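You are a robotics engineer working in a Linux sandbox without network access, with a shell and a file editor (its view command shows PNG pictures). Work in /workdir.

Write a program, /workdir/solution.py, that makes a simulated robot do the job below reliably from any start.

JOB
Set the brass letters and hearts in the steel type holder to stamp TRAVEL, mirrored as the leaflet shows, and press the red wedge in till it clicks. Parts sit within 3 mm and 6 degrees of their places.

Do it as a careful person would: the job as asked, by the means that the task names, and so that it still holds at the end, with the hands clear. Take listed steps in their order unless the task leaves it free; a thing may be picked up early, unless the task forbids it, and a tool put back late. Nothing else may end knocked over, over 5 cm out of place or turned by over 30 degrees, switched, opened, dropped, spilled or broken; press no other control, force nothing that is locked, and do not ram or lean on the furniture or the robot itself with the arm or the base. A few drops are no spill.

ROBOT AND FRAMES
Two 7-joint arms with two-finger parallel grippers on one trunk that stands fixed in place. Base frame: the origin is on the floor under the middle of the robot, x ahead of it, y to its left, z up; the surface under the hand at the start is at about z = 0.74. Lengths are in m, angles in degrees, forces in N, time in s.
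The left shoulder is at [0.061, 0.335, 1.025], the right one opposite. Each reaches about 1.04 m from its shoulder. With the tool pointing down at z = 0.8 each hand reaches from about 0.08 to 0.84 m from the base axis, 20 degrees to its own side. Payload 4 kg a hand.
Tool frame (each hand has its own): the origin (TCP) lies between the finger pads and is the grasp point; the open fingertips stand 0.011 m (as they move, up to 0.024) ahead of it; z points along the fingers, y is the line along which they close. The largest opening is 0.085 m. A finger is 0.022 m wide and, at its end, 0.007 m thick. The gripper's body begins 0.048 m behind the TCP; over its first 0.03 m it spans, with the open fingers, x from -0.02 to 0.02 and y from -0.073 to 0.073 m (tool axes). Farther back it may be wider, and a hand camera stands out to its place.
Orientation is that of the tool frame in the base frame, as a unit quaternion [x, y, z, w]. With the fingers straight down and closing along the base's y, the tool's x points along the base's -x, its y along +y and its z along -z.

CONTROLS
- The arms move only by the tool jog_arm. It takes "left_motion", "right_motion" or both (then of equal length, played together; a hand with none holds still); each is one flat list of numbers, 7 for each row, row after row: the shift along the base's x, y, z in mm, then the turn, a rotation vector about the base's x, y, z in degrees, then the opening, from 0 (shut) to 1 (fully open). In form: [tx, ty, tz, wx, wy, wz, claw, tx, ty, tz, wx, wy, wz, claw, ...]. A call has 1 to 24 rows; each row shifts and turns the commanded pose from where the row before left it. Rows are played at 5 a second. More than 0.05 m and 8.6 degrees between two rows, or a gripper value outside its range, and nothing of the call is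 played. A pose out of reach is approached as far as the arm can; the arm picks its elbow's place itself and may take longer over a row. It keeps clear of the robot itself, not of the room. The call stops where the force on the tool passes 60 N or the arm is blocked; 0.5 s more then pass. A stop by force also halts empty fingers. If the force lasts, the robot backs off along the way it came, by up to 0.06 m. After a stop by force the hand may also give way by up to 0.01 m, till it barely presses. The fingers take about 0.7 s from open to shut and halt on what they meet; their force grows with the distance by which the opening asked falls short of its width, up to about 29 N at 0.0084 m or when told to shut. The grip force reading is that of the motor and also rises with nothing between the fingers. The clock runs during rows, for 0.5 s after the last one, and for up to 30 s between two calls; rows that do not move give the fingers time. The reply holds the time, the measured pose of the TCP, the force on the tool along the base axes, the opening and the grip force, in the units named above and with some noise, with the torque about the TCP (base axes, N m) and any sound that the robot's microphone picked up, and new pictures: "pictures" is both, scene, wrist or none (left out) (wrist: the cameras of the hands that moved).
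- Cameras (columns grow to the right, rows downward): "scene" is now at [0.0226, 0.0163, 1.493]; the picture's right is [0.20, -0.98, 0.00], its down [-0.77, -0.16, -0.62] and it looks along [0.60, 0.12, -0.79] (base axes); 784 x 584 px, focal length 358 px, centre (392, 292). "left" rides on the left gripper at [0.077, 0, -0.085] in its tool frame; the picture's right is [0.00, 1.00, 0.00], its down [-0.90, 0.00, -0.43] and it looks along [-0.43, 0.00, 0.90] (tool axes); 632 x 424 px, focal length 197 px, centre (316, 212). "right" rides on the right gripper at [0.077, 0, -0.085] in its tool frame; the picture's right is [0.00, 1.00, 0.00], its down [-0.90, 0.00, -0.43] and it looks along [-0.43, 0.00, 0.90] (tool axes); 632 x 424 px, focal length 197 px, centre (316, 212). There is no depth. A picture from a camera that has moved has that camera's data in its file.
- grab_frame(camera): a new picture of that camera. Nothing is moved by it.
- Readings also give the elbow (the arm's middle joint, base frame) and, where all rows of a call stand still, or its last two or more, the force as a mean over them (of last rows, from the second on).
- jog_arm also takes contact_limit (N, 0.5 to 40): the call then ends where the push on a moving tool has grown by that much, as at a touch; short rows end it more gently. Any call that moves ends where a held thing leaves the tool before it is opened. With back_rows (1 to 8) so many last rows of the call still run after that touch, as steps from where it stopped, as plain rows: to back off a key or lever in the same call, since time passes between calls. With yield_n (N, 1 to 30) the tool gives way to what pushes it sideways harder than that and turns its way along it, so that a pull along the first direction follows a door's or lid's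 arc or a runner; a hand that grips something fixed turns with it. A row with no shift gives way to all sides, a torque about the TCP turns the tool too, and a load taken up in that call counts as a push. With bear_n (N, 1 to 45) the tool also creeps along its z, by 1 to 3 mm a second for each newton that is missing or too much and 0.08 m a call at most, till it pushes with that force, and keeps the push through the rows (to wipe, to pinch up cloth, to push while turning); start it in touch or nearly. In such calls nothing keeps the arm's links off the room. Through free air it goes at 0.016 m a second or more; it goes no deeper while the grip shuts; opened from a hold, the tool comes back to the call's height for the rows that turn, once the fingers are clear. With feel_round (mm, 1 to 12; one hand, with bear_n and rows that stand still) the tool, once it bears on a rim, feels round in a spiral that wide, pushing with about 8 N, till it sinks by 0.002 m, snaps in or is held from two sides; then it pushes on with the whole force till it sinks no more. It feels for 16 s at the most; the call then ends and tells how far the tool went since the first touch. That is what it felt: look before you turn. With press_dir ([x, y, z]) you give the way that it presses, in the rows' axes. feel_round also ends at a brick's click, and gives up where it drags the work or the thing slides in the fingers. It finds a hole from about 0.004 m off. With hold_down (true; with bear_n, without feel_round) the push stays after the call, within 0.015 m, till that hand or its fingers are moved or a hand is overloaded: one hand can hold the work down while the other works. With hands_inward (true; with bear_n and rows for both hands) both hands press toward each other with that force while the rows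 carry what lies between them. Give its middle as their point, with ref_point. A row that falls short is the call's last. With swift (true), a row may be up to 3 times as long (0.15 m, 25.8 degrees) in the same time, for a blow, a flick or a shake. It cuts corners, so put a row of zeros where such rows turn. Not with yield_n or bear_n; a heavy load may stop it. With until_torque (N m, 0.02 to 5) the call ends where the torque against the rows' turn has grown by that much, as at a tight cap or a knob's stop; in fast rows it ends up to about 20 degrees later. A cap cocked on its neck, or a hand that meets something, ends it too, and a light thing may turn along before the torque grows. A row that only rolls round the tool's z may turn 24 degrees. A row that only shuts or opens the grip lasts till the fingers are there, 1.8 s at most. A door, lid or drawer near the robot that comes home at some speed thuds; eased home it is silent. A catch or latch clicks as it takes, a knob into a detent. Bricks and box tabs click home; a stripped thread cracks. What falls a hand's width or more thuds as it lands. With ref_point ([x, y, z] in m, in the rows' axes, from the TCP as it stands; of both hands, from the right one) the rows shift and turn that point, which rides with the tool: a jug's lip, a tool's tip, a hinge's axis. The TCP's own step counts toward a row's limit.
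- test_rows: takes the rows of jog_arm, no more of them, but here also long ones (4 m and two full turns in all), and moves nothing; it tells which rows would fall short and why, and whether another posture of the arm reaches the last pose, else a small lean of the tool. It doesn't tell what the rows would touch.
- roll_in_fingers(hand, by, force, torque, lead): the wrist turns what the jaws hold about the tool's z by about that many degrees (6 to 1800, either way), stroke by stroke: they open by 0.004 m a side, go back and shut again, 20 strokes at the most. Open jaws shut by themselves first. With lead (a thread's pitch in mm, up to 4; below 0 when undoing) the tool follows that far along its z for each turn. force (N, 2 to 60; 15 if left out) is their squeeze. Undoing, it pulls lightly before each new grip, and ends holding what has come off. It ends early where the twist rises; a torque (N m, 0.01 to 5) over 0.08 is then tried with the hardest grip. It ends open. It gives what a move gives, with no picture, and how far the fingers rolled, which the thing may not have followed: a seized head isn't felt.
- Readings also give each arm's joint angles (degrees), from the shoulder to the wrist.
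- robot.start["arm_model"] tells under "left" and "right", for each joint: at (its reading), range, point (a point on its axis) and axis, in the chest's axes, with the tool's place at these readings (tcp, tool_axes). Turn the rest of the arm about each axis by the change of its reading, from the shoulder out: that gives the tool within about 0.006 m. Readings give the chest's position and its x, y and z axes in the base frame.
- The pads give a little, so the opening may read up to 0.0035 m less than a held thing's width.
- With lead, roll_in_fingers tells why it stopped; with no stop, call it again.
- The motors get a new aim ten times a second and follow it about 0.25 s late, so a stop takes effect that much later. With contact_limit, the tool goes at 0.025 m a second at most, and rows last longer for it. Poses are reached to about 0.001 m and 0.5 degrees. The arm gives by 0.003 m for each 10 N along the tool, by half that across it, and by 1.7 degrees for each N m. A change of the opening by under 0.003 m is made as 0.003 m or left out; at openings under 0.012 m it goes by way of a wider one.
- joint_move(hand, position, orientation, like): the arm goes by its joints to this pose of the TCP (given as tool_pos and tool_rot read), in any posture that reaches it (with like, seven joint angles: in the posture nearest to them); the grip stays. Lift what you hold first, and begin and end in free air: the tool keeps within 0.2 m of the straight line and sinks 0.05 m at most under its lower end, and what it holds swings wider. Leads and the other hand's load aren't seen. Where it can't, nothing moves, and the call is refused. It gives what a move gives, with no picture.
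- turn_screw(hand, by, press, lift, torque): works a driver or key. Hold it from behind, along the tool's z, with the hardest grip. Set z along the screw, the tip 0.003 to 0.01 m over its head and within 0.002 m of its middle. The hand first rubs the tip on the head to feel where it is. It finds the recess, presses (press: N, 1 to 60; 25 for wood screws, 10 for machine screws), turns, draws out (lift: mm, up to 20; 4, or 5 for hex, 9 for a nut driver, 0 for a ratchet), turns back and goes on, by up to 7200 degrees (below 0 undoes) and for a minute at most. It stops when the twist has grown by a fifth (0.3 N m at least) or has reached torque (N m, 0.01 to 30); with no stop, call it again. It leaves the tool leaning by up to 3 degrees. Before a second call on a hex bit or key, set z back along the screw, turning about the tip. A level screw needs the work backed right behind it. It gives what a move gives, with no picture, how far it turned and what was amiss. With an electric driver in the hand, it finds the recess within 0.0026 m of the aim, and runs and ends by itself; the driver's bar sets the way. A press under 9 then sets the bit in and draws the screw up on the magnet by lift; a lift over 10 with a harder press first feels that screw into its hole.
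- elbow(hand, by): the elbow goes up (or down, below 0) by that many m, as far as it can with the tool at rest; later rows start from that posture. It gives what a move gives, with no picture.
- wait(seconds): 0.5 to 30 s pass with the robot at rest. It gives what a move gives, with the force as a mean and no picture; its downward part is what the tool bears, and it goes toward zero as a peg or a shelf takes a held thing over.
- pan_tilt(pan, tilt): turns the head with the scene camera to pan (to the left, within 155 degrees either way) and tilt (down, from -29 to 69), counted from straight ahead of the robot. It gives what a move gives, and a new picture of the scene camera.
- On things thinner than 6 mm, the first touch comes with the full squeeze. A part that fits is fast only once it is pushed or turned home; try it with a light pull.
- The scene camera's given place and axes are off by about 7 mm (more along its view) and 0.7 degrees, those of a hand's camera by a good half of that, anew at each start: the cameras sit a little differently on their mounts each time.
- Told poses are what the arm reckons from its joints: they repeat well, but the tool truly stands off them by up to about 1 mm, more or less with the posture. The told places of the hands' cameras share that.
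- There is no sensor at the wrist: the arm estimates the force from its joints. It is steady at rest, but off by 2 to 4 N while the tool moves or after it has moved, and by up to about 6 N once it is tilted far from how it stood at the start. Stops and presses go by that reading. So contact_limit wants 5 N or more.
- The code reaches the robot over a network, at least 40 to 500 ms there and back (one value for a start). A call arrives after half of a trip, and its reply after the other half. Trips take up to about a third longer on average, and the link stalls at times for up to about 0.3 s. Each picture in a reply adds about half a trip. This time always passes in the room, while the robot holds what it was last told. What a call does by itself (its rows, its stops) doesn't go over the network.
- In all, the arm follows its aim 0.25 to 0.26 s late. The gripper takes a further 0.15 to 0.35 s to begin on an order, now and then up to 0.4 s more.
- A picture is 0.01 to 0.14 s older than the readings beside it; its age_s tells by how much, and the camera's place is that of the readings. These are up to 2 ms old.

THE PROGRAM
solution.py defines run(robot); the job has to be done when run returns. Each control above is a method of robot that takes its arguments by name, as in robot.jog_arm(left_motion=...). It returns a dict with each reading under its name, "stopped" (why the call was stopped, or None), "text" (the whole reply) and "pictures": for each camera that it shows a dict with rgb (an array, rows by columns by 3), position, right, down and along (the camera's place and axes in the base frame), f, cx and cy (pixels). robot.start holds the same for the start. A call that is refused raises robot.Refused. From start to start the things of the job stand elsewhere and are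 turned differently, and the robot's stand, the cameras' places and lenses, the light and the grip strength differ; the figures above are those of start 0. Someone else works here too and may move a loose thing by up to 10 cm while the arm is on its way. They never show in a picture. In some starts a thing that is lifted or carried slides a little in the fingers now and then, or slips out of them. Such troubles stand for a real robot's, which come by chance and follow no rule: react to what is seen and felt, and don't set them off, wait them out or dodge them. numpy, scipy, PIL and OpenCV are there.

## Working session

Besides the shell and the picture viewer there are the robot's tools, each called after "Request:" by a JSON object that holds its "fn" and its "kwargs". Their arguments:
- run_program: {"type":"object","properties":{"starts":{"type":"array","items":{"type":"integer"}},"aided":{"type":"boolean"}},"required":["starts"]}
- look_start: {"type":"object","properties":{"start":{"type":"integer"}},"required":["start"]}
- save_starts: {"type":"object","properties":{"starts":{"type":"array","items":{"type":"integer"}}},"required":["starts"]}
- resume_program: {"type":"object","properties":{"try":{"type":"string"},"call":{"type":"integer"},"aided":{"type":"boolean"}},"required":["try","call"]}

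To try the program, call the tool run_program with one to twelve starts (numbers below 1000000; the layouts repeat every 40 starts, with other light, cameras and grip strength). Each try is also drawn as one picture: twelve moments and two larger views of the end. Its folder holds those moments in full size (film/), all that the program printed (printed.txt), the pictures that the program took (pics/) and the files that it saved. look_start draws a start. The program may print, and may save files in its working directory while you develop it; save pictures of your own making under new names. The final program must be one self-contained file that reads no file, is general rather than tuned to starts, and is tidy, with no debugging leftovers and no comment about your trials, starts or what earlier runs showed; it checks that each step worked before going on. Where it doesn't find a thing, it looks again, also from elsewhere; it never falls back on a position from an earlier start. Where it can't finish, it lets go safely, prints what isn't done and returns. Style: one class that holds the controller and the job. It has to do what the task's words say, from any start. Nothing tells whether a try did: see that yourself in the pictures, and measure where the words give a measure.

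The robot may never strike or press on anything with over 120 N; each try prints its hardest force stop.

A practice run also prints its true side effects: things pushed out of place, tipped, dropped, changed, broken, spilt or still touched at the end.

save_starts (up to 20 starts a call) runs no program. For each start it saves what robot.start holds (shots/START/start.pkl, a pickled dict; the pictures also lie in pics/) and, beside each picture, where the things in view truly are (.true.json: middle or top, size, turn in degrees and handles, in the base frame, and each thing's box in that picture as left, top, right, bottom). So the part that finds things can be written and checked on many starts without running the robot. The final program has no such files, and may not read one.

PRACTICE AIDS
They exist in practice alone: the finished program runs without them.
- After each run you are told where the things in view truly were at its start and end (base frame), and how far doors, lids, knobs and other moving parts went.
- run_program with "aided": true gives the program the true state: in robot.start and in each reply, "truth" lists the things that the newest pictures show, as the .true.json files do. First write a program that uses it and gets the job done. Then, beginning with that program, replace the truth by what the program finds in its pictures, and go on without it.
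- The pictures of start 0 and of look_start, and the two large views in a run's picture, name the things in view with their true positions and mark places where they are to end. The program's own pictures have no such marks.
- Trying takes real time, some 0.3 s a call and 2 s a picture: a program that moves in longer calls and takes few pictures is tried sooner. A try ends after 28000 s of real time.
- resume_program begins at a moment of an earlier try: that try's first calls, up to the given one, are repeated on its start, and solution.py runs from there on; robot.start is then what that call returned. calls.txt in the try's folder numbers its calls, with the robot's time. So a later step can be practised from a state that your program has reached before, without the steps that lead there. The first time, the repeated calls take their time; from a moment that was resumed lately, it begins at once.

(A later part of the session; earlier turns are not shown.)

Request:
{"fn": "run_program", "kwargs": {"starts": [316,317,318,319,320,321,322,323]}}

```text
start 316: the program ran to its end; ended at 922 s after 430 calls; force stops 0; side effects: none; picture: runs/042_start316/film.png
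truly, at the start (base frame, m): brass heart middle [0.605, 0.243, 0.752], turned -131.0 degrees; letter l type middle [0.758, 0.349, 0.752], turned 58.0 degrees; letter e type middle [0.691, -0.228, 0.752], turned -100.0 degrees; letter v type middle [0.471, 0.259, 0.752], turned 141.0 degrees; letter a type middle [0.566, 0.077, 0.752], turned 172.0 degrees; letter r type middle [0.77, 0.16, 0.752], turned 12.0 degrees; letter t type middle [0.555, -0.248, 0.752], turned 116.0 degrees; brass heart middle [0.6, -0.063, 0.752], turned 96.0 degrees; locking wedge middle [0.792, -0.132, 0.748], turned -170.0 degrees; corner post middle [0.65, -0.38, 0.798], turned -90.0 degrees; corner post middle [0.65, -0.44, 0.798], turned -90.0 degrees; corner post middle [0.71, -0.38, 0.798], turned -90.0 degrees; letter k type middle [0.655, -0.14, 0.752], turned -88.0 degrees; corner post middle [0.71, -0.44, 0.798], turned -90.0 degrees; post holder middle [0.68, -0.41, 0.75], turned -90.0 degrees; steel type holder middle [0.66, 0.068, 0.749], turned -90.0 degrees
truly, at the end (base frame, m): brass heart middle [0.66, -0.023, 0.76], turned -90.0 degrees; letter l type middle [0.66, 0.085, 0.76], turned -90.0 degrees; letter e type middle [0.66, 0.068, 0.76], turned -90.0 degrees; letter v type middle [0.66, 0.05, 0.76], turned -90.0 degrees; letter a type middle [0.66, 0.03, 0.76], turned -90.0 degrees; letter r type middle [0.66, 0.011, 0.76], turned -90.0 degrees; letter t type middle [0.66, -0.007, 0.76], turned -90.0 degrees; brass heart middle [0.66, 0.101, 0.76], turned -90.0 degrees; locking wedge middle [0.66, -0.04, 0.759], turned 90.0 degrees; brass candle cup middle [0.455, 0.496, 0.752], turned 180.0 degrees; brass candle cup middle [0.455, 0.568, 0.752], turned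 180.0 degrees; brass candle cup middle [0.455, 0.64, 0.752], turned 180.0 degrees; brass candle cup middle [0.515, 0.532, 0.752], turned 180.0 degrees; brass candle cup middle [0.515, 0.604, 0.752], turned 180.0 degrees; heart figure middle [0.62, 0.5, 0.769], turned -90.0 degrees; five figure middle [0.62, 0.568, 0.776], turned -90.0 degrees
The L is not in the fingers and has to be picked up again.
The L is not in the fingers and has to be picked up again.
The T is not in the fingers and has to be picked up again.
TRAVEL is set, and the wedge has clicked.

start 317: the program ran to its end; ended at 668 s after 339 calls; force stops 0; side effects: none; picture: runs/042_start317/film.png
truly, at the start (base frame, m): brass heart middle [0.556, 0.209, 0.752], turned -66.0 degrees; letter l type middle [0.531, 0.168, 0.752], turned -122.0 degrees; letter e type middle [0.778, -0.106, 0.752], turned -134.0 degrees; letter v type middle [0.634, 0.329, 0.752], turned 50.0 degrees; letter a type middle [0.594, 0.076, 0.752], turned 62.0 degrees; letter r type middle [0.58, 0.023, 0.752], turned -2.0 degrees; letter t type middle [0.577, -0.076, 0.752], turned -67.0 degrees; brass heart middle [0.71, -0.097, 0.752], turned -50.0 degrees; locking wedge middle [0.596, 0.283, 0.748], turned -166.0 degrees; letter k type middle [0.655, -0.09, 0.752], turned -88.0 degrees; corner post middle [0.65, -0.33, 0.798], turned -90.0 degrees; corner post middle [0.71, -0.33, 0.798], turned -90.0 degrees; letter f type middle [0.755, -0.02, 0.752], turned -93.0 degrees; corner post middle [0.65, -0.39, 0.798], turned -90.0 degrees; steel type holder middle [0.66, 0.118, 0.749], turned -90.0 degrees; post holder middle [0.68, -0.36, 0.75], turned -90.0 degrees
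truly, at the end (base frame, m): brass heart middle [0.66, 0.151, 0.76], turned -90.0 degrees; letter l type middle [0.66, 0.135, 0.76], turned -90.0 degrees; letter e type middle [0.66, 0.119, 0.76], turned -90.0 degrees; letter v type middle [0.66, 0.1, 0.76], turned -90.0 degrees; letter a type middle [0.66, 0.08, 0.76], turned -90.0 degrees; letter r type middle [0.66, 0.061, 0.76], turned -90.0 degrees; letter t type middle [0.66, 0.043, 0.76], turned -90.0 degrees; brass heart middle [0.66, 0.027, 0.76], turned -90.0 degrees; locking wedge middle [0.66, 0.01, 0.759], turned 90.0 degrees; brass candle cup middle [0.455, 0.546, 0.752], turned -180.0 degrees; brass candle cup middle [0.455, 0.618, 0.752], turned -180.0 degrees; brass candle cup middle [0.515, 0.582, 0.752], turned -180.0 degrees; brass candle cup middle [0.455, 0.69, 0.752], turned -180.0 degrees; brass candle cup middle [0.515, 0.654, 0.752], turned -180.0 degrees; heart figure middle [0.62, 0.55, 0.769], turned -90.0 degrees; five figure middle [0.62, 0.618, 0.776], turned -90.0 degrees
TRAVEL is set, and the wedge has clicked.

start 318: the program ran to its end; ended at 641 s after 294 calls; force stops 0; side effects: none; picture: runs/042_start318/film.png
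truly, at the start (base frame, m): brass heart middle [0.561, 0.277, 0.752], turned 151.0 degrees; letter l type middle [0.757, 0.155, 0.752], turned 18.0 degrees; letter e type middle [0.627, -0.164, 0.752], turned -80.0 degrees; letter v type middle [0.574, 0.378, 0.752], turned -72.0 degrees; letter a type middle [0.753, 0.262, 0.752], turned 32.0 degrees; letter r type middle [0.751, 0.393, 0.752], turned 112.0 degrees; letter t type middle [0.706, -0.03, 0.752], turned -106.0 degrees; brass heart middle [0.558, 0.185, 0.752], turned -150.0 degrees; locking wedge middle [0.832, 0.36, 0.748], turned 27.0 degrees; corner post middle [0.65, -0.28, 0.798], turned -90.0 degrees; letter k type middle [0.655, -0.04, 0.752], turned -88.0 degrees; corner post middle [0.65, -0.34, 0.798], turned -90.0 degrees; corner post middle [0.71, -0.28, 0.798], turned -90.0 degrees; post holder middle [0.68, -0.31, 0.75], turned -90.0 degrees; corner post middle [0.71, -0.34, 0.798], turned -90.0 degrees; brass candle cup middle [0.455, 0.596, 0.752], turned 180.0 degrees
truly, at the end (base frame, m): brass heart middle [0.66, 0.077, 0.76], turned -90.0 degrees; letter l type middle [0.661, 0.185, 0.76], turned -90.0 degrees; letter e type middle [0.661, 0.168, 0.76], turned -90.0 degrees; letter v type middle [0.661, 0.15, 0.76], turned -90.0 degrees; letter a type middle [0.66, 0.129, 0.76], turned -90.0 degrees; letter r type middle [0.66, 0.11, 0.76], turned -90.0 degrees; letter t type middle [0.661, 0.093, 0.76], turned -90.0 degrees; brass heart middle [0.661, 0.201, 0.76], turned -90.0 degrees; locking wedge middle [0.66, 0.059, 0.759], turned -89.0 degrees; brass candle cup middle [0.455, 0.596, 0.752], turned 180.0 degrees; brass candle cup middle [0.455, 0.668, 0.752],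 turned 180.0 degrees; brass candle cup middle [0.515, 0.632, 0.752], turned 180.0 degrees; brass candle cup middle [0.455, 0.74, 0.752], turned 180.0 degrees; brass candle cup middle [0.515, 0.704, 0.752], turned 180.0 degrees; heart figure middle [0.62, 0.6, 0.769], turned -90.0 degrees; five figure middle [0.62, 0.668, 0.776], turned -90.0 degrees
TRAVEL is set, and the wedge has clicked.

start 319: the program ran to its end; ended at 811 s after 360 calls; force stops 0; side effects: none; picture: runs/042_start319/film.png
truly, at the start (base frame, m): brass heart middle [0.527, 0.17, 0.752], turned 105.0 degrees; letter l type middle [0.668, 0.2, 0.752], turned -34.0 degrees; letter e type middle [0.496, 0.046, 0.752], turned 19.0 degrees; letter v type middle [0.835, 0.225, 0.752], turned 116.0 degrees; letter a type middle [0.439, 0.119, 0.752], turned -170.0 degrees; letter r type middle [0.681, 0.059, 0.752], turned 51.0 degrees; letter t type middle [0.546, -0.057, 0.752], turned 173.0 degrees; brass heart middle [0.484, -0.141, 0.752], turned 138.0 degrees; locking wedge middle [0.615, -0.313, 0.748], turned 84.0 degrees; letter k type middle [0.605, -0.14, 0.752], turned -88.0 degrees; corner post middle [0.6, -0.38, 0.798], turned -90.0 degrees; steel type holder middle [0.61, 0.068, 0.749], turned -90.0 degrees; letter y type middle [0.717, 0.23, 0.752], turned -86.0 degrees; corner post middle [0.66, -0.38, 0.798], turned -90.0 degrees; letter p type middle [0.717, 0.11, 0.752], turned -88.0 degrees; corner post middle [0.6, -0.44, 0.798], turned -90.0 degrees
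truly, at the end (base frame, m): brass heart middle [0.61, 0.101, 0.76], turned -90.0 degrees; letter l type middle [0.61, 0.085, 0.76], turned -90.0 degrees; letter e type middle [0.61, 0.068, 0.76], turned -90.0 degrees; letter v type middle [0.611, 0.05, 0.76], turned -90.0 degrees; letter a type middle [0.61, 0.03, 0.76], turned -90.0 degrees; letter r type middle [0.611, 0.01, 0.76], turned -90.0 degrees; letter t type middle [0.611, -0.007, 0.76], turned -90.0 degrees; brass heart middle [0.611, -0.023, 0.76], turned -90.0 degrees; locking wedge middle [0.611, -0.04, 0.759], turned -89.0 degrees; brass candle cup middle [0.405, 0.496, 0.752], turned 180.0 degrees; brass candle cup middle [0.405, 0.568, 0.752], turned 180.0 degrees; brass candle cup middle [0.465, 0.532, 0.752], turned 180.0 degrees; brass candle cup middle [0.405, 0.64, 0.752], turned 180.0 degrees; brass candle cup middle [0.465, 0.604, 0.752], turned 180.0 degrees; heart figure middle [0.57, 0.5, 0.769], turned -90.0 degrees; five figure middle [0.57, 0.568, 0.776], turned -90.0 degrees
The L is not in the fingers and has to be picked up again.
TRAVEL is set, and the wedge has clicked.

start 320: the program ran to its end; ended at 737 s after 383 calls; force stops 0; side effects: none; picture: runs/042_start320/film.png
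truly, at the start (base frame, m): brass heart middle [0.674, 0.259, 0.752], turned -76.0 degrees; letter l type middle [0.473, 0.318, 0.752], turned 149.0 degrees; letter e type middle [0.71, -0.25, 0.752], turned 37.0 degrees; letter v type middle [0.703, 0.339, 0.752], turned 103.0 degrees; letter a type middle [0.458, 0.161, 0.752], turned -96.0 degrees; letter r type middle [0.553, 0.417, 0.752], turned 100.0 degrees; letter t type middle [0.73, -0.151, 0.752], turned 79.0 degrees; brass heart middle [0.736, 0.074, 0.752], turned -147.0 degrees; locking wedge middle [0.674, -0.101, 0.748], turned 117.0 degrees; letter k type middle [0.605, -0.09, 0.752], turned -88.0 degrees; corner post middle [0.6, -0.33, 0.798], turned -90.0 degrees; steel type holder middle [0.61, 0.118, 0.749], turned -90.0 degrees; corner post middle [0.66, -0.33, 0.798], turned -90.0 degrees; corner post middle [0.6, -0.39, 0.798], turned -90.0 degrees; letter f type middle [0.705, -0.02, 0.752], turned -93.0 degrees; corner post middle [0.66, -0.39, 0.798], turned -90.0 degrees
truly, at the end (base frame, m): brass heart middle [0.61, 0.027, 0.76], turned -90.0 degrees; letter l type middle [0.61, 0.135, 0.76], turned -90.0 degrees; letter e type middle [0.61, 0.118, 0.76], turned -90.0 degrees; letter v type middle [0.61, 0.1, 0.76], turned -90.0 degrees; letter a type middle [0.61, 0.079, 0.76], turned -90.0 degrees; letter r type middle [0.61, 0.06, 0.76], turned -90.0 degrees; letter t type middle [0.61, 0.043, 0.76], turned -90.0 degrees; brass heart middle [0.61, 0.151, 0.76], turned -90.0 degrees; locking wedge middle [0.61, 0.009, 0.759], turned -90.0 degrees; brass candle cup middle [0.405, 0.546, 0.752], turned 180.0 degrees; brass candle cup middle [0.405, 0.618, 0.752], turned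 180.0 degrees; brass candle cup middle [0.465, 0.582, 0.752], turned 180.0 degrees; brass candle cup middle [0.405, 0.69, 0.752], turned 180.0 degrees; brass candle cup middle [0.465, 0.654, 0.752], turned 180.0 degrees; heart figure middle [0.57, 0.55, 0.769], turned -90.0 degrees; five figure middle [0.57, 0.618, 0.776], turned -90.0 degrees
The R is not in the fingers and has to be picked up again.
TRAVEL is set, and the wedge has clicked.

start 321: the program ran to its end; ended at 666 s after 361 calls; force stops 0; side effects: none; picture: runs/042_start321/film.png
truly, at the start (base frame, m): brass heart middle [0.656, 0.037, 0.752], turned 90.0 degrees; letter l type middle [0.467, 0.117, 0.752], turned -168.0 degrees; letter e type middle [0.487, 0.043, 0.752], turned 145.0 degrees; letter v type middle [0.453, 0.307, 0.752], turned 19.0 degrees; letter a type middle [0.67, -0.128, 0.752], turned -112.0 degrees; letter r type middle [0.456, 0.268, 0.752], turned 89.0 degrees; letter t type middle [0.669, 0.116, 0.752], turned 109.0 degrees; brass heart middle [0.653, -0.065, 0.752], turned -34.0 degrees; locking wedge middle [0.724, 0.16, 0.748], turned -92.0 degrees; corner post middle [0.55, -0.33, 0.798], turned -90.0 degrees; corner post middle [0.61, -0.33, 0.798], turned -90.0 degrees; letter k type middle [0.555, -0.09, 0.752], turned -88.0 degrees; corner post middle [0.55, -0.39, 0.798], turned -90.0 degrees; steel type holder middle [0.56, 0.118, 0.749], turned -90.0 degrees; corner post middle [0.61, -0.39, 0.798], turned -90.0 degrees; post holder middle [0.58, -0.36, 0.75], turned -90.0 degrees
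truly, at the end (base frame, m): brass heart middle [0.56, 0.151, 0.76], turned -90.0 degrees; letter l type middle [0.56, 0.135, 0.76], turned -90.0 degrees; letter e type middle [0.56, 0.119, 0.76], turned -90.0 degrees; letter v type middle [0.56, 0.1, 0.76], turned -90.0 degrees; letter a type middle [0.56, 0.08, 0.76], turned -90.0 degrees; letter r type middle [0.559, 0.061, 0.76], turned -90.0 degrees; letter t type middle [0.559, 0.043, 0.76], turned -90.0 degrees; brass heart middle [0.559, 0.027, 0.76], turned -90.0 degrees; locking wedge middle [0.559, 0.01, 0.759], turned 90.0 degrees; brass candle cup middle [0.355, 0.546, 0.752], turned -180.0 degrees; brass candle cup middle [0.355, 0.618, 0.752], turned -180.0 degrees; brass candle cup middle [0.415, 0.582, 0.752], turned -180.0 degrees; brass candle cup middle [0.415, 0.654, 0.752], turned -180.0 degrees; heart figure middle [0.52, 0.55, 0.769], turned -90.0 degrees; brass candle cup middle [0.355, 0.69, 0.752], turned -180.0 degrees; five figure middle [0.52, 0.618, 0.776], turned -90.0 degrees
The R is not in the fingers and has to be picked up again.
TRAVEL is set, and the wedge has clicked.

start 322: the program ran to its end; ended at 599 s after 344 calls; force stops 0; side effects: none; picture: runs/042_start322/film.png
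truly, at the start (base frame, m): brass heart middle [0.432, 0.132, 0.752], turned -171.0 degrees; letter l type middle [0.459, 0.01, 0.752], turned -3.0 degrees; letter e type middle [0.601, -0.279, 0.752], turned 146.0 degrees; letter v type middle [0.505, 0.277, 0.752], turned -111.0 degrees; letter a type middle [0.491, -0.044, 0.752], turned 71.0 degrees; letter r type middle [0.582, 0.28, 0.752], turned 9.0 degrees; letter t type middle [0.638, 0.043, 0.752], turned 145.0 degrees; brass heart middle [0.482, -0.166, 0.752], turned -137.0 degrees; locking wedge middle [0.497, 0.199, 0.748], turned 7.0 degrees; letter y type middle [0.667, 0.23, 0.752], turned -86.0 degrees; steel type holder middle [0.56, 0.068, 0.749], turned -90.0 degrees; letter p type middle [0.667, 0.11, 0.752], turned -88.0 degrees; heart figure middle [0.52, 0.5, 0.769], turned -90.0 degrees; letter k type middle [0.555, -0.14, 0.752], turned -88.0 degrees; birthday candle middle [0.625, 0.49, 0.785], turned 180.0 degrees; corner post middle [0.55, -0.38, 0.798], turned -90.0 degrees
truly, at the end (base frame, m): brass heart middle [0.56, 0.101, 0.76], turned -90.0 degrees; letter l type middle [0.56, 0.085, 0.76], turned -90.0 degrees; letter e type middle [0.56, 0.068, 0.76], turned -90.0 degrees; letter v type middle [0.56, 0.049, 0.76], turned -90.0 degrees; letter a type middle [0.56, 0.029, 0.76], turned -90.0 degrees; letter r type middle [0.56, 0.01, 0.76], turned -90.0 degrees; letter t type middle [0.56, -0.007, 0.76], turned -90.0 degrees; brass heart middle [0.56, -0.023, 0.76], turned -90.0 degrees; locking wedge middle [0.56, -0.041, 0.759], turned 90.0 degrees; brass candle cup middle [0.355, 0.496, 0.752], turned 180.0 degrees; brass candle cup middle [0.355, 0.568, 0.752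], turned 180.0 degrees; brass candle cup middle [0.415, 0.532, 0.752], turned 180.0 degrees; brass candle cup middle [0.415, 0.604, 0.752], turned 180.0 degrees; brass candle cup middle [0.355, 0.64, 0.752], turned 180.0 degrees; heart figure middle [0.52, 0.5, 0.769], turned -90.0 degrees; five figure middle [0.52, 0.568, 0.776], turned -90.0 degrees
The heart is not in the fingers and has to be picked up again.
TRAVEL is set, and the wedge has clicked.

start 323: the program ran to its end; ended at 929 s after 513 calls; force stops 0; side effects: none; picture: runs/042_start323/film.png
truly, at the start (base frame, m): brass heart middle [0.514, 0.336, 0.752], turned 115.0 degrees; letter l type middle [0.62, 0.151, 0.752], turned 125.0 degrees; letter e type middle [0.461, -0.14, 0.752], turned -88.0 degrees; letter v type middle [0.653, 0.235, 0.752], turned -94.0 degrees; letter a type middle [0.672, 0.003, 0.752], turned 68.0 degrees; letter r type middle [0.623, 0.052, 0.752], turned 179.0 degrees; letter t type middle [0.494, -0.31, 0.752], turned 93.0 degrees; brass heart middle [0.609, -0.232, 0.752], turned -108.0 degrees; locking wedge middle [0.609, 0.231, 0.748], turned -173.0 degrees; letter k type middle [0.555, -0.19, 0.752], turned -88.0 degrees; letter y type middle [0.667, 0.18, 0.752], turned -86.0 degrees; corner post middle [0.55, -0.43, 0.798], turned -90.0 degrees; corner post middle [0.61, -0.43, 0.798], turned -90.0 degrees; birthday candle middle [0.625, 0.44, 0.785], turned 180.0 degrees; heart figure middle [0.52, 0.45, 0.769], turned -90.0 degrees; letter p type middle [0.667, 0.06, 0.752], turned -88.0 degrees
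truly, at the end (base frame, m): brass heart middle [0.56, -0.073, 0.76], turned -90.0 degrees; letter l type middle [0.56, 0.035, 0.76], turned -90.0 degrees; letter e type middle [0.56, 0.019, 0.76], turned -90.0 degrees; letter v type middle [0.56, 0.0, 0.76], turned -90.0 degrees; letter a type middle [0.56, -0.02, 0.76], turned -90.0 degrees; letter r type middle [0.56, -0.039, 0.76], turned -90.0 degrees; letter t type middle [0.56, -0.057, 0.76], turned -90.0 degrees; brass heart middle [0.56, 0.051, 0.76], turned -90.0 degrees; locking wedge middle [0.56, -0.09, 0.759], turned -90.0 degrees; brass candle cup middle [0.355, 0.518, 0.752], turned 180.0 degrees; brass candle cup middle [0.355, 0.59, 0.752], turned 180.0 degrees; brass candle cup middle [0.355, 0.446, 0.752], turned 180.0 degrees; brass candle cup middle [0.415, 0.554, 0.752], turned 180.0 degrees; brass candle cup middle [0.415, 0.482, 0.752], turned 180.0 degrees; five figure middle [0.52, 0.518, 0.776], turned -90.0 degrees; corner post middle [0.55, -0.49, 0.798], turned -90.0 degrees
The heart is not in the fingers and has to be picked up again.
The wedge is not in the fingers and has to be picked up again.
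TRAVEL is set, and the wedge has clicked.
```

Request:
{"fn": "run_program", "kwargs": {"starts": [324,325,326,327,328,329,330,331]}}

```text
start 324: the program ran to its end; ended at 983 s after 464 calls; force stops 0; side effects: none; picture: runs/043_start324/film.png
truly, at the start (base frame, m): brass heart middle [0.712, 0.277, 0.752], turned 86.0 degrees; letter l type middle [0.687, -0.096, 0.752], turned -166.0 degrees; letter e type middle [0.477, -0.053, 0.752], turned 65.0 degrees; letter v type middle [0.679, 0.064, 0.752], turned -57.0 degrees; letter a type middle [0.501, -0.339, 0.752], turned 158.0 degrees; letter r type middle [0.565, 0.215, 0.752], turned 135.0 degrees; letter t type middle [0.755, -0.05, 0.752], turned -48.0 degrees; brass heart middle [0.639, -0.372, 0.752], turned 133.0 degrees; locking wedge middle [0.751, -0.124, 0.748], turned -25.0 degrees; letter k type middle [0.605, -0.24, 0.752], turned -88.0 degrees; corner post middle [0.6, -0.48, 0.798], turned -90.0 degrees; corner post middle [0.66, -0.48, 0.798], turned -90.0 degrees; corner post middle [0.6, -0.54, 0.798], turned -90.0 degrees; brass candle cup middle [0.405, 0.396, 0.752], turned 180.0 degrees; steel type holder middle [0.61, -0.032, 0.749], turned -90.0 degrees; heart figure middle [0.57, 0.4, 0.769], turned -90.0 degrees
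truly, at the end (base frame, m): brass heart middle [0.61, -0.123, 0.76], turned -90.0 degrees; letter l type middle [0.61, -0.015, 0.76], turned -90.0 degrees; letter e type middle [0.61, -0.032, 0.76], turned -90.0 degrees; letter v type middle [0.61, -0.05, 0.76], turned -90.0 degrees; letter a type middle [0.61, -0.07, 0.76], turned -90.0 degrees; letter r type middle [0.61, -0.09, 0.76], turned -90.0 degrees; letter t type middle [0.61, -0.107, 0.76], turned -90.0 degrees; brass heart middle [0.61, 0.001, 0.76], turned -90.0 degrees; locking wedge middle [0.61, -0.14, 0.759], turned 90.0 degrees; brass candle cup middle [0.405, 0.54, 0.752], turned 180.0 degrees; brass candle cup middle [0.405, 0.468, 0.752], turned 180.0 degrees; brass candle cup middle [0.465, 0.504, 0.752], turned 180.0 degrees; brass candle cup middle [0.405, 0.396, 0.752], turned 180.0 degrees; brass candle cup middle [0.465, 0.432, 0.752], turned 180.0 degrees; flower figure middle [0.57, 0.536, 0.773], turned -90.0 degrees; five figure middle [0.57, 0.468, 0.776], turned -90.0 degrees
The heart is not in the fingers and has to be picked up again.
The heart is not in the fingers and has to be picked up again.
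The heart is not in the fingers and has to be picked up again.
The T is not in the fingers and has to be picked up again.
TRAVEL is set, and the wedge has clicked.

start 325: the program ran to its end; ended at 624 s after 336 calls; force stops 0; side effects: none; picture: runs/043_start325/film.png
truly, at the start (base frame, m): brass heart middle [0.488, -0.028, 0.752], turned -86.0 degrees; letter l type middle [0.634, -0.232, 0.752], turned 109.0 degrees; letter e type middle [0.418, -0.283, 0.752], turned -4.0 degrees; letter v type middle [0.461, 0.074, 0.752], turned 111.0 degrees; letter a type middle [0.478, 0.24, 0.752], turned 63.0 degrees; letter r type middle [0.622, 0.071, 0.752], turned 65.0 degrees; letter t type middle [0.65, -0.002, 0.752], turned -162.0 degrees; brass heart middle [0.505, -0.157, 0.752], turned 127.0 degrees; locking wedge middle [0.677, -0.173, 0.748], turned -103.0 degrees; letter k type middle [0.555, -0.19, 0.752], turned -88.0 degrees; corner post middle [0.55, -0.43, 0.798], turned -90.0 degrees; letter y type middle [0.667, 0.18, 0.752], turned -86.0 degrees; corner post middle [0.61, -0.43, 0.798], turned -90.0 degrees; letter p type middle [0.667, 0.06, 0.752], turned -88.0 degrees; steel type holder middle [0.56, 0.018, 0.749], turned -90.0 degrees; corner post middle [0.55, -0.49, 0.798], turned -90.0 degrees
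truly, at the end (base frame, m): brass heart middle [0.56, 0.051, 0.76], turned -90.0 degrees; letter l type middle [0.56, 0.035, 0.76], turned -90.0 degrees; letter e type middle [0.56, 0.018, 0.76], turned -90.0 degrees; letter v type middle [0.56, 0.0, 0.76], turned -90.0 degrees; letter a type middle [0.56, -0.02, 0.76], turned -90.0 degrees; letter r type middle [0.56, -0.04, 0.76], turned -90.0 degrees; letter t type middle [0.56, -0.057, 0.76], turned -90.0 degrees; brass heart middle [0.56, -0.073, 0.76], turned -90.0 degrees; locking wedge middle [0.56, -0.09, 0.759], turned -89.0 degrees; brass candle cup middle [0.355, 0.518, 0.752], turned 180.0 degrees; brass candle cup middle [0.355, 0.59, 0.752], turned 180.0 degrees; brass candle cup middle [0.355, 0.446, 0.752], turned 180.0 degrees; brass candle cup middle [0.415, 0.554, 0.752], turned 180.0 degrees; brass candle cup middle [0.415, 0.482, 0.752], turned 180.0 degrees; five figure middle [0.52, 0.518, 0.776], turned -90.0 degrees; corner post middle [0.55, -0.49, 0.798], turned -90.0 degrees
TRAVEL is set, and the wedge has clicked.

start 326: the program ran to its end; ended at 661 s after 355 calls; force stops 0; side effects: none; picture: runs/043_start326/film.png
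truly, at the start (base frame, m): brass heart middle [0.748, 0.39, 0.752], turned -125.0 degrees; letter l type middle [0.81, 0.047, 0.752], turned 172.0 degrees; letter e type middle [0.591, 0.025, 0.752], turned 180.0 degrees; letter v type middle [0.718, 0.34, 0.752], turned 136.0 degrees; letter a type middle [0.689, -0.174, 0.752], turned 74.0 degrees; letter r type middle [0.74, 0.29, 0.752], turned 157.0 degrees; letter t type middle [0.629, 0.01, 0.752], turned 119.0 degrees; brass heart middle [0.768, -0.142, 0.752], turned -31.0 degrees; locking wedge middle [0.537, 0.168, 0.748], turned -94.0 degrees; letter k type middle [0.705, -0.09, 0.752], turned -88.0 degrees; corner post middle [0.7, -0.33, 0.798], turned -90.0 degrees; corner post middle [0.7, -0.39, 0.798], turned -90.0 degrees; corner post middle [0.76, -0.33, 0.798], turned -90.0 degrees; brass candle cup middle [0.505, 0.546, 0.752], turned 180.0 degrees; steel type holder middle [0.71, 0.118, 0.749], turned -90.0 degrees; post holder middle [0.73, -0.36, 0.75], turned -90.0 degrees
truly, at the end (base frame, m): brass heart middle [0.71, 0.027, 0.76], turned -90.0 degrees; letter l type middle [0.71, 0.135, 0.76], turned -90.0 degrees; letter e type middle [0.71, 0.118, 0.76], turned -90.0 degrees; letter v type middle [0.71, 0.099, 0.76], turned -90.0 degrees; letter a type middle [0.71, 0.079, 0.76], turned -90.0 degrees; letter r type middle [0.71, 0.06, 0.76], turned -90.0 degrees; letter t type middle [0.71, 0.043, 0.76], turned -90.0 degrees; brass heart middle [0.71, 0.151, 0.76], turned -90.0 degrees; locking wedge middle [0.71, 0.009, 0.759], turned 91.0 degrees; brass candle cup middle [0.505, 0.546, 0.752], turned 180.0 degrees; brass candle cup middle [0.505, 0.618, 0.752], turned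 180.0 degrees; brass candle cup middle [0.565, 0.582, 0.752], turned 180.0 degrees; brass candle cup middle [0.505, 0.69, 0.752], turned 180.0 degrees; brass candle cup middle [0.565, 0.654, 0.752], turned 180.0 degrees; heart figure middle [0.67, 0.55, 0.769], turned -90.0 degrees; five figure middle [0.67, 0.618, 0.776], turned -90.0 degrees
The R is not in the fingers and has to be picked up again.
TRAVEL is set, and the wedge has clicked.

start 327: the program ran to its end; ended at 596 s after 302 calls; force stops 0; side effects: none; picture: runs/043_start327/film.png
truly, at the start (base frame, m): brass heart middle [0.402, 0.245, 0.752], turned 11.0 degrees; letter l type middle [0.63, -0.228, 0.752], turned 110.0 degrees; letter e type middle [0.646, -0.157, 0.752], turned -86.0 degrees; letter v type middle [0.622, 0.252, 0.752], turned 88.0 degrees; letter a type middle [0.545, -0.155, 0.752], turned -97.0 degrees; letter r type middle [0.469, 0.097, 0.752], turned 42.0 degrees; letter t type middle [0.691, -0.017, 0.752], turned 25.0 degrees; brass heart middle [0.642, -0.295, 0.752], turned -90.0 degrees; locking wedge middle [0.661, 0.205, 0.748], turned 8.0 degrees; letter k type middle [0.605, -0.19, 0.752], turned -88.0 degrees; corner post middle [0.6, -0.43, 0.798], turned -90.0 degrees; heart figure middle [0.57, 0.45, 0.769], turned -90.0 degrees; corner post middle [0.66, -0.43, 0.798], turned -90.0 degrees; birthday candle middle [0.675, 0.44, 0.785], turned 180.0 degrees; brass candle cup middle [0.405, 0.446, 0.752], turned 180.0 degrees; corner post middle [0.6, -0.49, 0.798], turned -90.0 degrees
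truly, at the end (base frame, m): brass heart middle [0.61, -0.073, 0.76], turned -90.0 degrees; letter l type middle [0.609, 0.035, 0.76], turned -90.0 degrees; letter e type middle [0.61, 0.018, 0.76], turned -90.0 degrees; letter v type middle [0.61, 0.0, 0.76], turned -90.0 degrees; letter a type middle [0.61, -0.02, 0.76], turned -90.0 degrees; letter r type middle [0.61, -0.04, 0.76], turned -90.0 degrees; letter t type middle [0.61, -0.057, 0.76], turned -90.0 degrees; brass heart middle [0.609, 0.051, 0.76], turned -90.0 degrees; locking wedge middle [0.61, -0.09, 0.759], turned -90.0 degrees; brass candle cup middle [0.405, 0.518, 0.752], turned 180.0 degrees; brass candle cup middle [0.405, 0.59, 0.752], turned 180.0 degrees; brass candle cup middle [0.405, 0.446, 0.752], turned 180.0 degrees; brass candle cup middle [0.465, 0.554, 0.752], turned 180.0 degrees; brass candle cup middle [0.465, 0.482, 0.752], turned 180.0 degrees; five figure middle [0.57, 0.518, 0.776], turned -90.0 degrees; flower figure middle [0.57, 0.586, 0.773], turned -90.0 degrees
TRAVEL is set, and the wedge has clicked.

start 328: the program ran to its end; ended at 609 s after 294 calls; force stops 0; side effects: none; picture: runs/043_start328/film.png
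truly, at the start (base frame, m): brass heart middle [0.396, 0.244, 0.752], turned -4.0 degrees; letter l type middle [0.655, -0.049, 0.752], turned -116.0 degrees; letter e type middle [0.404, 0.03, 0.752], turned 166.0 degrees; letter v type middle [0.637, 0.391, 0.752], turned 27.0 degrees; letter a type middle [0.438, -0.039, 0.752], turned 94.0 degrees; letter r type middle [0.509, 0.479, 0.752], turned -126.0 degrees; letter t type middle [0.694, -0.143, 0.752], turned 67.0 degrees; brass heart middle [0.563, -0.09, 0.752], turned 28.0 degrees; locking wedge middle [0.492, 0.247, 0.748], turned 127.0 degrees; corner post middle [0.55, -0.28, 0.798], turned -90.0 degrees; corner post middle [0.61, -0.28, 0.798], turned -90.0 degrees; corner post middle [0.55, -0.34, 0.798], turned -90.0 degrees; corner post middle [0.61, -0.34, 0.798], turned -90.0 degrees; letter k type middle [0.555, -0.04, 0.752], turned -88.0 degrees; post holder middle [0.58, -0.31, 0.75], turned -90.0 degrees; star panel middle [0.725, -0.258, 0.789], turned -90.0 degrees
truly, at the end (base frame, m): brass heart middle [0.561, 0.077, 0.76], turned -90.0 degrees; letter l type middle [0.56, 0.185, 0.76], turned -90.0 degrees; letter e type middle [0.56, 0.168, 0.76], turned -90.0 degrees; letter v type middle [0.56, 0.15, 0.76], turned -90.0 degrees; letter a type middle [0.56, 0.13, 0.76], turned -90.0 degrees; letter r type middle [0.56, 0.11, 0.76], turned -90.0 degrees; letter t type middle [0.56, 0.093, 0.76], turned -90.0 degrees; brass heart middle [0.56, 0.201, 0.76], turned -90.0 degrees; locking wedge middle [0.56, 0.06, 0.759], turned 90.0 degrees; brass candle cup middle [0.355, 0.596, 0.752], turned 180.0 degrees; brass candle cup middle [0.415, 0.632, 0.752], turned 180.0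 degrees; brass candle cup middle [0.355, 0.668, 0.752], turned 180.0 degrees; heart figure middle [0.52, 0.6, 0.769], turned -90.0 degrees; brass candle cup middle [0.415, 0.704, 0.752], turned 180.0 degrees; five figure middle [0.52, 0.668, 0.776], turned -90.0 degrees; brass candle cup middle [0.355, 0.74, 0.752], turned 180.0 degrees
The heart is not in the fingers and has to be picked up again.
TRAVEL is set, and the wedge has clicked.

start 329: the program ran to its end; ended at 877 s after 407 calls; force stops 0; side effects: none; picture: runs/043_start329/film.png
truly, at the start (base frame, m): brass heart middle [0.675, 0.189, 0.752], turned 82.0 degrees; letter l type middle [0.544, -0.027, 0.752], turned 13.0 degrees; letter e type middle [0.543, -0.157, 0.752], turned -148.0 degrees; letter v type middle [0.454, 0.114, 0.752], turned -25.0 degrees; letter a type middle [0.47, -0.06, 0.752], turned 56.0 degrees; letter r type middle [0.872, 0.115, 0.752], turned -165.0 degrees; letter t type middle [0.454, -0.206, 0.752], turned -172.0 degrees; brass heart middle [0.696, -0.352, 0.752], turned -31.0 degrees; locking wedge middle [0.708, -0.21, 0.748], turned 150.0 degrees; letter y type middle [0.717, 0.13, 0.752], turned -86.0 degrees; heart figure middle [0.57, 0.4, 0.769], turned -90.0 degrees; steel type holder middle [0.61, -0.032, 0.749], turned -90.0 degrees; letter p type middle [0.717, 0.01, 0.752], turned -88.0 degrees; corner post middle [0.6, -0.48, 0.798], turned -90.0 degrees; birthday candle middle [0.675, 0.39, 0.785], turned 180.0 degrees; letter k type middle [0.605, -0.24, 0.752], turned -88.0 degrees
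truly, at the end (base frame, m): brass heart middle [0.611, 0.001, 0.76], turned -90.0 degrees; letter l type middle [0.61, -0.015, 0.76], turned -90.0 degrees; letter e type middle [0.61, -0.032, 0.76], turned -90.0 degrees; letter v type middle [0.61, -0.05, 0.76], turned -90.0 degrees; letter a type middle [0.61, -0.071, 0.76], turned -90.0 degrees; letter r type middle [0.61, -0.09, 0.76], turned -90.0 degrees; letter t type middle [0.61, -0.107, 0.76], turned -90.0 degrees; brass heart middle [0.61, -0.123, 0.76], turned -90.0 degrees; locking wedge middle [0.61, -0.141, 0.759], turned -90.0 degrees; brass candle cup middle [0.405, 0.54, 0.752], turned 180.0 degrees; brass candle cup middle [0.405, 0.468, 0.752], turned 180.0 degrees; brass candle cup middle [0.465, 0.504, 0.752], turned 180.0 degrees; brass candle cup middle [0.405, 0.396, 0.752], turned 180.0 degrees; brass candle cup middle [0.465, 0.432, 0.752], turned 180.0 degrees; flower figure middle [0.57, 0.536, 0.773], turned -90.0 degrees; five figure middle [0.57, 0.468, 0.776], turned -90.0 degrees
The L is not in the fingers and has to be picked up again.
TRAVEL is set, and the wedge has clicked.

start 330: the program ran to its end; ended at 586 s after 322 calls; force stops 0; side effects: none; picture: runs/043_start330/film.png
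truly, at the start (base frame, m): brass heart middle [0.798, 0.28, 0.752], turned -95.0 degrees; letter l type middle [0.666, 0.214, 0.752], turned -57.0 degrees; letter e type middle [0.542, -0.217, 0.752], turned 56.0 degrees; letter v type middle [0.589, 0.359, 0.752], turned 73.0 degrees; letter a type middle [0.699, 0.33, 0.752], turned 12.0 degrees; letter r type middle [0.506, 0.312, 0.752], turned 48.0 degrees; letter t type middle [0.639, -0.129, 0.752], turned -125.0 degrees; brass heart middle [0.443, -0.089, 0.752], turned -161.0 degrees; locking wedge middle [0.483, 0.029, 0.748], turned -136.0 degrees; corner post middle [0.55, -0.33, 0.798], turned -90.0 degrees; corner post middle [0.61, -0.33, 0.798], turned -90.0 degrees; letter k type middle [0.555, -0.09, 0.752], turned -88.0 degrees; corner post middle [0.55, -0.39, 0.798], turned -90.0 degrees; corner post middle [0.61, -0.39, 0.798], turned -90.0 degrees; post holder middle [0.58, -0.36, 0.75], turned -90.0 degrees; star panel middle [0.725, -0.308, 0.789], turned -90.0 degrees
truly, at the end (base frame, m): brass heart middle [0.561, 0.027, 0.76], turned -90.0 degrees; letter l type middle [0.56, 0.135, 0.76], turned -90.0 degrees; letter e type middle [0.56, 0.118, 0.76], turned -90.0 degrees; letter v type middle [0.56, 0.1, 0.76], turned -90.0 degrees; letter a type middle [0.56, 0.079, 0.76], turned -90.0 degrees; letter r type middle [0.56, 0.06, 0.76], turned -90.0 degrees; letter t type middle [0.56, 0.043, 0.76], turned -90.0 degrees; brass heart middle [0.56, 0.151, 0.76], turned -90.0 degrees; locking wedge middle [0.56, 0.009, 0.759], turned 90.0 degrees; brass candle cup middle [0.355, 0.546, 0.752], turned 180.0 degrees; brass candle cup middle [0.355, 0.618, 0.752], turned 180.0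 degrees; brass candle cup middle [0.415, 0.582, 0.752], turned 180.0 degrees; brass candle cup middle [0.415, 0.654, 0.752], turned 180.0 degrees; heart figure middle [0.52, 0.55, 0.769], turned -90.0 degrees; brass candle cup middle [0.355, 0.69, 0.752], turned 180.0 degrees; five figure middle [0.52, 0.618, 0.776], turned -90.0 degrees
TRAVEL is set, and the wedge has clicked.

start 331: the program ran to its end; ended at 730 s after 343 calls; force stops 0; side effects: none; picture: runs/043_start331/film.png
truly, at the start (base frame, m): brass heart middle [0.645, 0.39, 0.752], turned 161.0 degrees; letter l type middle [0.479, 0.189, 0.752], turned 122.0 degrees; letter e type middle [0.61, -0.065, 0.752], turned 155.0 degrees; letter v type middle [0.486, 0.084, 0.752], turned -85.0 degrees; letter a type middle [0.674, 0.265, 0.752], turned -33.0 degrees; letter r type middle [0.636, 0.141, 0.752], turned -150.0 degrees; letter t type middle [0.693, 0.17, 0.752], turned -49.0 degrees; brass heart middle [0.618, 0.274, 0.752], turned -161.0 degrees; locking wedge middle [0.619, -0.163, 0.748], turned 144.0 degrees; corner post middle [0.55, -0.28, 0.798], turned -90.0 degrees; corner post middle [0.61, -0.28, 0.798], turned -90.0 degrees; corner post middle [0.55, -0.34, 0.798], turned -90.0 degrees; steel type holder middle [0.56, 0.168, 0.749], turned -90.0 degrees; letter y type middle [0.667, 0.33, 0.752], turned -86.0 degrees; letter k type middle [0.555, -0.04, 0.752], turned -88.0 degrees; letter p type middle [0.667, 0.21, 0.752], turned -88.0 degrees
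truly, at the end (base frame, m): brass heart middle [0.56, 0.077, 0.76], turned -90.0 degrees; letter l type middle [0.56, 0.185, 0.76], turned -90.0 degrees; letter e type middle [0.56, 0.168, 0.76], turned -90.0 degrees; letter v type middle [0.56, 0.15, 0.76], turned -90.0 degrees; letter a type middle [0.56, 0.13, 0.76], turned -90.0 degrees; letter r type middle [0.56, 0.11, 0.76], turned -90.0 degrees; letter t type middle [0.56, 0.093, 0.76], turned -90.0 degrees; brass heart middle [0.56, 0.201, 0.76], turned -90.0 degrees; locking wedge middle [0.561, 0.06, 0.759], turned -89.0 degrees; brass candle cup middle [0.355, 0.596, 0.752], turned 180.0 degrees; brass candle cup middle [0.415, 0.632, 0.752], turned 180.0 degrees; brass candle cup middle [0.355, 0.668, 0.752], turned 180.0 degrees; heart figure middle [0.52, 0.6, 0.769], turned -90.0 degrees; brass candle cup middle [0.415, 0.704, 0.752], turned 180.0 degrees; five figure middle [0.52, 0.668, 0.776], turned -90.0 degrees; brass candle cup middle [0.355, 0.74, 0.752], turned 180.0 degrees
TRAVEL is set, and the wedge has clicked.
```

Request:
{"fn": "run_program", "kwargs": {"starts": [332,333,334,335,336]}}

```text
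start 332: the program ran to its end; ended at 736 s after 347 calls; force stops 0; side effects: none; picture: runs/044_start332/film.png
truly, at the start (base frame, m): brass heart middle [0.624, 0.138, 0.752], turned 137.0 degrees; letter l type middle [0.604, 0.27, 0.752], turned 20.0 degrees; letter e type middle [0.641, -0.094, 0.752], turned -172.0 degrees; letter v type middle [0.659, 0.22, 0.752], turned -98.0 degrees; letter a type middle [0.404, -0.335, 0.752], turned -114.0 degrees; letter r type middle [0.491, 0.052, 0.752], turned -100.0 degrees; letter t type middle [0.728, -0.064, 0.752], turned 147.0 degrees; brass heart middle [0.482, -0.069, 0.752], turned -6.0 degrees; locking wedge middle [0.633, -0.258, 0.748], turned -141.0 degrees; letter k type middle [0.555, -0.24, 0.752], turned -88.0 degrees; corner post middle [0.55, -0.48, 0.798], turned -90.0 degrees; corner post middle [0.61, -0.48, 0.798], turned -90.0 degrees; steel type holder middle [0.56, -0.032, 0.749], turned -90.0 degrees; letter f type middle [0.655, -0.17, 0.752], turned -93.0 degrees; corner post middle [0.55, -0.54, 0.798], turned -90.0 degrees; letter y type middle [0.667, 0.13, 0.752], turned -86.0 degrees
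truly, at the end (base frame, m): brass heart middle [0.559, -0.123, 0.76], turned -90.0 degrees; letter l type middle [0.56, -0.015, 0.76], turned -90.0 degrees; letter e type middle [0.56, -0.032, 0.76], turned -90.0 degrees; letter v type middle [0.56, -0.05, 0.76], turned -90.0 degrees; letter a type middle [0.56, -0.07, 0.76], turned -90.0 degrees; letter r type middle [0.56, -0.09, 0.76], turned -90.0 degrees; letter t type middle [0.559, -0.107, 0.76], turned -90.0 degrees; brass heart middle [0.56, 0.001, 0.76], turned -90.0 degrees; locking wedge middle [0.559, -0.14, 0.759], turned -90.0 degrees; brass candle cup middle [0.355, 0.54, 0.752], turned 180.0 degrees; brass candle cup middle [0.355, 0.468, 0.752], turned 180.0 degrees; brass candle cup middle [0.415, 0.504, 0.752], turned 180.0 degrees; brass candle cup middle [0.415, 0.432, 0.752], turned 180.0 degrees; brass candle cup middle [0.355, 0.396, 0.752], turned 180.0 degrees; flower figure middle [0.52, 0.536, 0.773], turned -90.0 degrees; five figure middle [0.52, 0.468, 0.776], turned -90.0 degrees
The heart is not in the fingers and has to be picked up again.
TRAVEL is set, and the wedge has clicked.

start 333: the program ran to its end; ended at 34 s after 17 calls; force stops 0; side effects: none; picture: runs/044_start333/film.png
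truly, at the start (base frame, m): brass heart middle [0.614, 0.402, 0.752], turned -124.0 degrees; letter l type middle [0.5, 0.01, 0.752], turned 116.0 degrees; letter e type middle [0.602, -0.193, 0.752], turned -37.0 degrees; letter v type middle [0.43, 0.159, 0.752], turned -70.0 degrees; letter a type middle [0.707, 0.082, 0.752], turned 116.0 degrees; letter r type middle [0.66, 0.432, 0.752], turned 137.0 degrees; letter t type middle [0.621, 0.107, 0.752], turned 31.0 degrees; brass heart middle [0.617, 0.248, 0.752], turned 158.0 degrees; locking wedge middle [0.435, -0.076, 0.748], turned -54.0 degrees; letter k type middle [0.555, -0.09, 0.752], turned -88.0 degrees; corner post middle [0.55, -0.33, 0.798], turned -90.0 degrees; letter y type middle [0.667, 0.28, 0.752], turned -86.0 degrees; corner post middle [0.61, -0.33, 0.798], turned -90.0 degrees; steel type holder middle [0.56, 0.118, 0.749], turned -90.0 degrees; corner post middle [0.55, -0.39, 0.798], turned -90.0 degrees; letter p type middle [0.667, 0.16, 0.752], turned -88.0 degrees
truly, at the end (base frame, m): brass heart middle [0.614, 0.402, 0.752], turned -124.0 degrees; letter l type middle [0.5, 0.01, 0.752], turned 116.0 degrees; letter e type middle [0.602, -0.193, 0.752], turned -37.0 degrees; letter v type middle [0.43, 0.159, 0.752], turned -70.0 degrees; letter a type middle [0.707, 0.082, 0.752], turned 116.0 degrees; letter r type middle [0.66, 0.432, 0.752], turned 137.0 degrees; letter t type middle [0.621, 0.107, 0.752], turned 31.0 degrees; brass heart middle [0.617, 0.248, 0.752], turned 158.0 degrees; locking wedge middle [0.435, -0.076, 0.748], turned -54.0 degrees; brass candle cup middle [0.355, 0.546, 0.752], turned 180.0 degrees; brass candle cup middle [0.355, 0.618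, 0.752], turned 180.0 degrees; brass candle cup middle [0.415, 0.582, 0.752], turned 180.0 degrees; brass candle cup middle [0.415, 0.654, 0.752], turned 180.0 degrees; heart figure middle [0.52, 0.55, 0.769], turned -90.0 degrees; brass candle cup middle [0.355, 0.69, 0.752], turned 180.0 degrees; five figure middle [0.52, 0.618, 0.776], turned -90.0 degrees
Not done, as the left camera could not be checked: heart, L, E, V, A, R, T, heart, wedge still to be set.

start 334: the program ran to its end; ended at 526 s after 285 calls; force stops 0; side effects: none; picture: runs/044_start334/film.png
truly, at the start (base frame, m): brass heart middle [0.697, 0.068, 0.752], turned 138.0 degrees; letter l type middle [0.486, 0.091, 0.752], turned -42.0 degrees; letter e type middle [0.653, 0.099, 0.752], turned -25.0 degrees; letter v type middle [0.5, 0.143, 0.752], turned -17.0 degrees; letter a type middle [0.559, -0.154, 0.752], turned 160.0 degrees; letter r type middle [0.382, 0.09, 0.752], turned -122.0 degrees; letter t type middle [0.503, 0.013, 0.752], turned -106.0 degrees; brass heart middle [0.503, -0.061, 0.752], turned 35.0 degrees; locking wedge middle [0.7, -0.092, 0.748], turned -2.0 degrees; corner post middle [0.55, -0.33, 0.798], turned -90.0 degrees; corner post middle [0.61, -0.33, 0.798], turned -90.0 degrees; letter k type middle [0.555, -0.09, 0.752], turned -88.0 degrees; steel type holder middle [0.56, 0.118, 0.749], turned -90.0 degrees; corner post middle [0.55, -0.39, 0.798], turned -90.0 degrees; letter p type middle [0.667, 0.16, 0.752], turned -88.0 degrees; letter y type middle [0.667, 0.28, 0.752], turned -86.0 degrees
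truly, at the end (base frame, m): brass heart middle [0.56, 0.151, 0.76], turned -90.0 degrees; letter l type middle [0.56, 0.135, 0.76], turned -90.0 degrees; letter e type middle [0.56, 0.119, 0.76], turned -90.0 degrees; letter v type middle [0.56, 0.1, 0.76], turned -90.0 degrees; letter a type middle [0.56, 0.08, 0.76], turned -90.0 degrees; letter r type middle [0.56, 0.061, 0.76], turned -90.0 degrees; letter t type middle [0.56, 0.043, 0.76], turned -90.0 degrees; brass heart middle [0.56, 0.027, 0.76], turned -90.0 degrees; locking wedge middle [0.56, 0.01, 0.759], turned -90.0 degrees; brass candle cup middle [0.355, 0.546, 0.752], turned -180.0 degrees; brass candle cup middle [0.355, 0.618, 0.752], turned -180.0 degrees; brass candle cup middle [0.415, 0.582, 0.752], turned -180.0 degrees; brass candle cup middle [0.415, 0.654, 0.752], turned -180.0 degrees; heart figure middle [0.52, 0.55, 0.769], turned -90.0 degrees; brass candle cup middle [0.355, 0.69, 0.752], turned -180.0 degrees; five figure middle [0.52, 0.618, 0.776], turned -90.0 degrees
TRAVEL is set, and the wedge has clicked.

start 335: the program ran to its end; ended at 1003 s after 489 calls; force stops 0; side effects: none; picture: runs/044_start335/film.png
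truly, at the start (base frame, m): brass heart middle [0.727, 0.324, 0.752], turned 59.0 degrees; letter l type middle [0.462, 0.007, 0.752], turned -59.0 degrees; letter e type middle [0.494, 0.07, 0.752], turned 114.0 degrees; letter v type middle [0.723, 0.394, 0.752], turned -136.0 degrees; letter a type middle [0.658, -0.116, 0.752], turned 93.0 degrees; letter r type middle [0.626, 0.384, 0.752], turned -77.0 degrees; letter t type middle [0.621, 0.209, 0.752], turned 64.0 degrees; brass heart middle [0.438, 0.062, 0.752], turned 27.0 degrees; locking wedge middle [0.524, 0.302, 0.748], turned 39.0 degrees; letter k type middle [0.555, -0.09, 0.752], turned -88.0 degrees; corner post middle [0.55, -0.33, 0.798], turned -90.0 degrees; corner post middle [0.61, -0.33, 0.798], turned -90.0 degrees; letter f type middle [0.655, -0.02, 0.752], turned -93.0 degrees; corner post middle [0.55, -0.39, 0.798], turned -90.0 degrees; letter y type middle [0.667, 0.28, 0.752], turned -86.0 degrees; corner post middle [0.61, -0.39, 0.798], turned -90.0 degrees
truly, at the end (base frame, m): brass heart middle [0.56, 0.027, 0.76], turned -91.0 degrees; letter l type middle [0.56, 0.135, 0.76], turned -90.0 degrees; letter e type middle [0.56, 0.118, 0.76], turned -90.0 degrees; letter v type middle [0.56, 0.1, 0.76], turned -90.0 degrees; letter a type middle [0.56, 0.08, 0.76], turned -90.0 degrees; letter r type middle [0.56, 0.06, 0.76], turned -91.0 degrees; letter t type middle [0.56, 0.043, 0.76], turned -91.0 degrees; brass heart middle [0.56, 0.151, 0.76], turned -90.0 degrees; locking wedge middle [0.56, 0.01, 0.759], turned -90.0 degrees; brass candle cup middle [0.355, 0.546, 0.752], turned 180.0 degrees; brass candle cup middle [0.355, 0.618, 0.752], turned 180.0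 degrees; brass candle cup middle [0.415, 0.582, 0.752], turned 180.0 degrees; brass candle cup middle [0.415, 0.654, 0.752], turned 180.0 degrees; heart figure middle [0.52, 0.55, 0.769], turned -90.0 degrees; brass candle cup middle [0.355, 0.69, 0.752], turned 180.0 degrees; five figure middle [0.52, 0.618, 0.776], turned -90.0 degrees
The V is not in the fingers and has to be picked up again.
The V is not in the fingers and has to be picked up again.
The heart is not in the fingers and has to be picked up again.
TRAVEL is set, and the wedge has clicked.

start 336: the program ran to its end; ended at 724 s after 385 calls; force stops 0; side effects: none; picture: runs/044_start336/film.png
truly, at the start (base frame, m): brass heart middle [0.627, 0.225, 0.752], turned 99.0 degrees; letter l type middle [0.747, 0.252, 0.752], turned 130.0 degrees; letter e type middle [0.422, -0.125, 0.752], turned 64.0 degrees; letter v type middle [0.655, 0.121, 0.752], turned 171.0 degrees; letter a type middle [0.425, -0.03, 0.752], turned -35.0 degrees; letter r type middle [0.662, 0.007, 0.752], turned 139.0 degrees; letter t type middle [0.486, -0.175, 0.752], turned 35.0 degrees; brass heart middle [0.718, -0.319, 0.752], turned -4.0 degrees; locking wedge middle [0.613, -0.173, 0.748], turned -175.0 degrees; corner post middle [0.55, -0.43, 0.798], turned -90.0 degrees; letter k type middle [0.555, -0.19, 0.752], turned -88.0 degrees; corner post middle [0.61, -0.43, 0.798], turned -90.0 degrees; corner post middle [0.55, -0.49, 0.798], turned -90.0 degrees; corner post middle [0.61, -0.49, 0.798], turned -90.0 degrees; post holder middle [0.58, -0.46, 0.75], turned -90.0 degrees; steel type holder middle [0.56, 0.018, 0.749], turned -90.0 degrees
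truly, at the end (base frame, m): brass heart middle [0.56, 0.051, 0.76], turned -90.0 degrees; letter l type middle [0.56, 0.035, 0.76], turned -90.0 degrees; letter e type middle [0.56, 0.018, 0.76], turned -90.0 degrees; letter v type middle [0.56, 0.0, 0.76], turned -90.0 degrees; letter a type middle [0.56, -0.02, 0.76], turned -90.0 degrees; letter r type middle [0.561, -0.04, 0.76], turned -90.0 degrees; letter t type middle [0.56, -0.057, 0.76], turned -90.0 degrees; brass heart middle [0.56, -0.073, 0.76], turned -90.0 degrees; locking wedge middle [0.56, -0.09, 0.759], turned -89.0 degrees; brass candle cup middle [0.355, 0.518, 0.752], turned 180.0 degrees; brass candle cup middle [0.355, 0.59, 0.752], turned 180.0 degrees; brass candle cup middle [0.355, 0.446, 0.752], turned 180.0 degrees; brass candle cup middle [0.415, 0.554, 0.752], turned 180.0 degrees; brass candle cup middle [0.415, 0.482, 0.752], turned 180.0 degrees; five figure middle [0.52, 0.518, 0.776], turned -90.0 degrees; corner post middle [0.55, -0.49, 0.798], turned -90.0 degrees
The wedge is not in the fingers and has to be picked up again.
TRAVEL is set, and the wedge has clicked.
```

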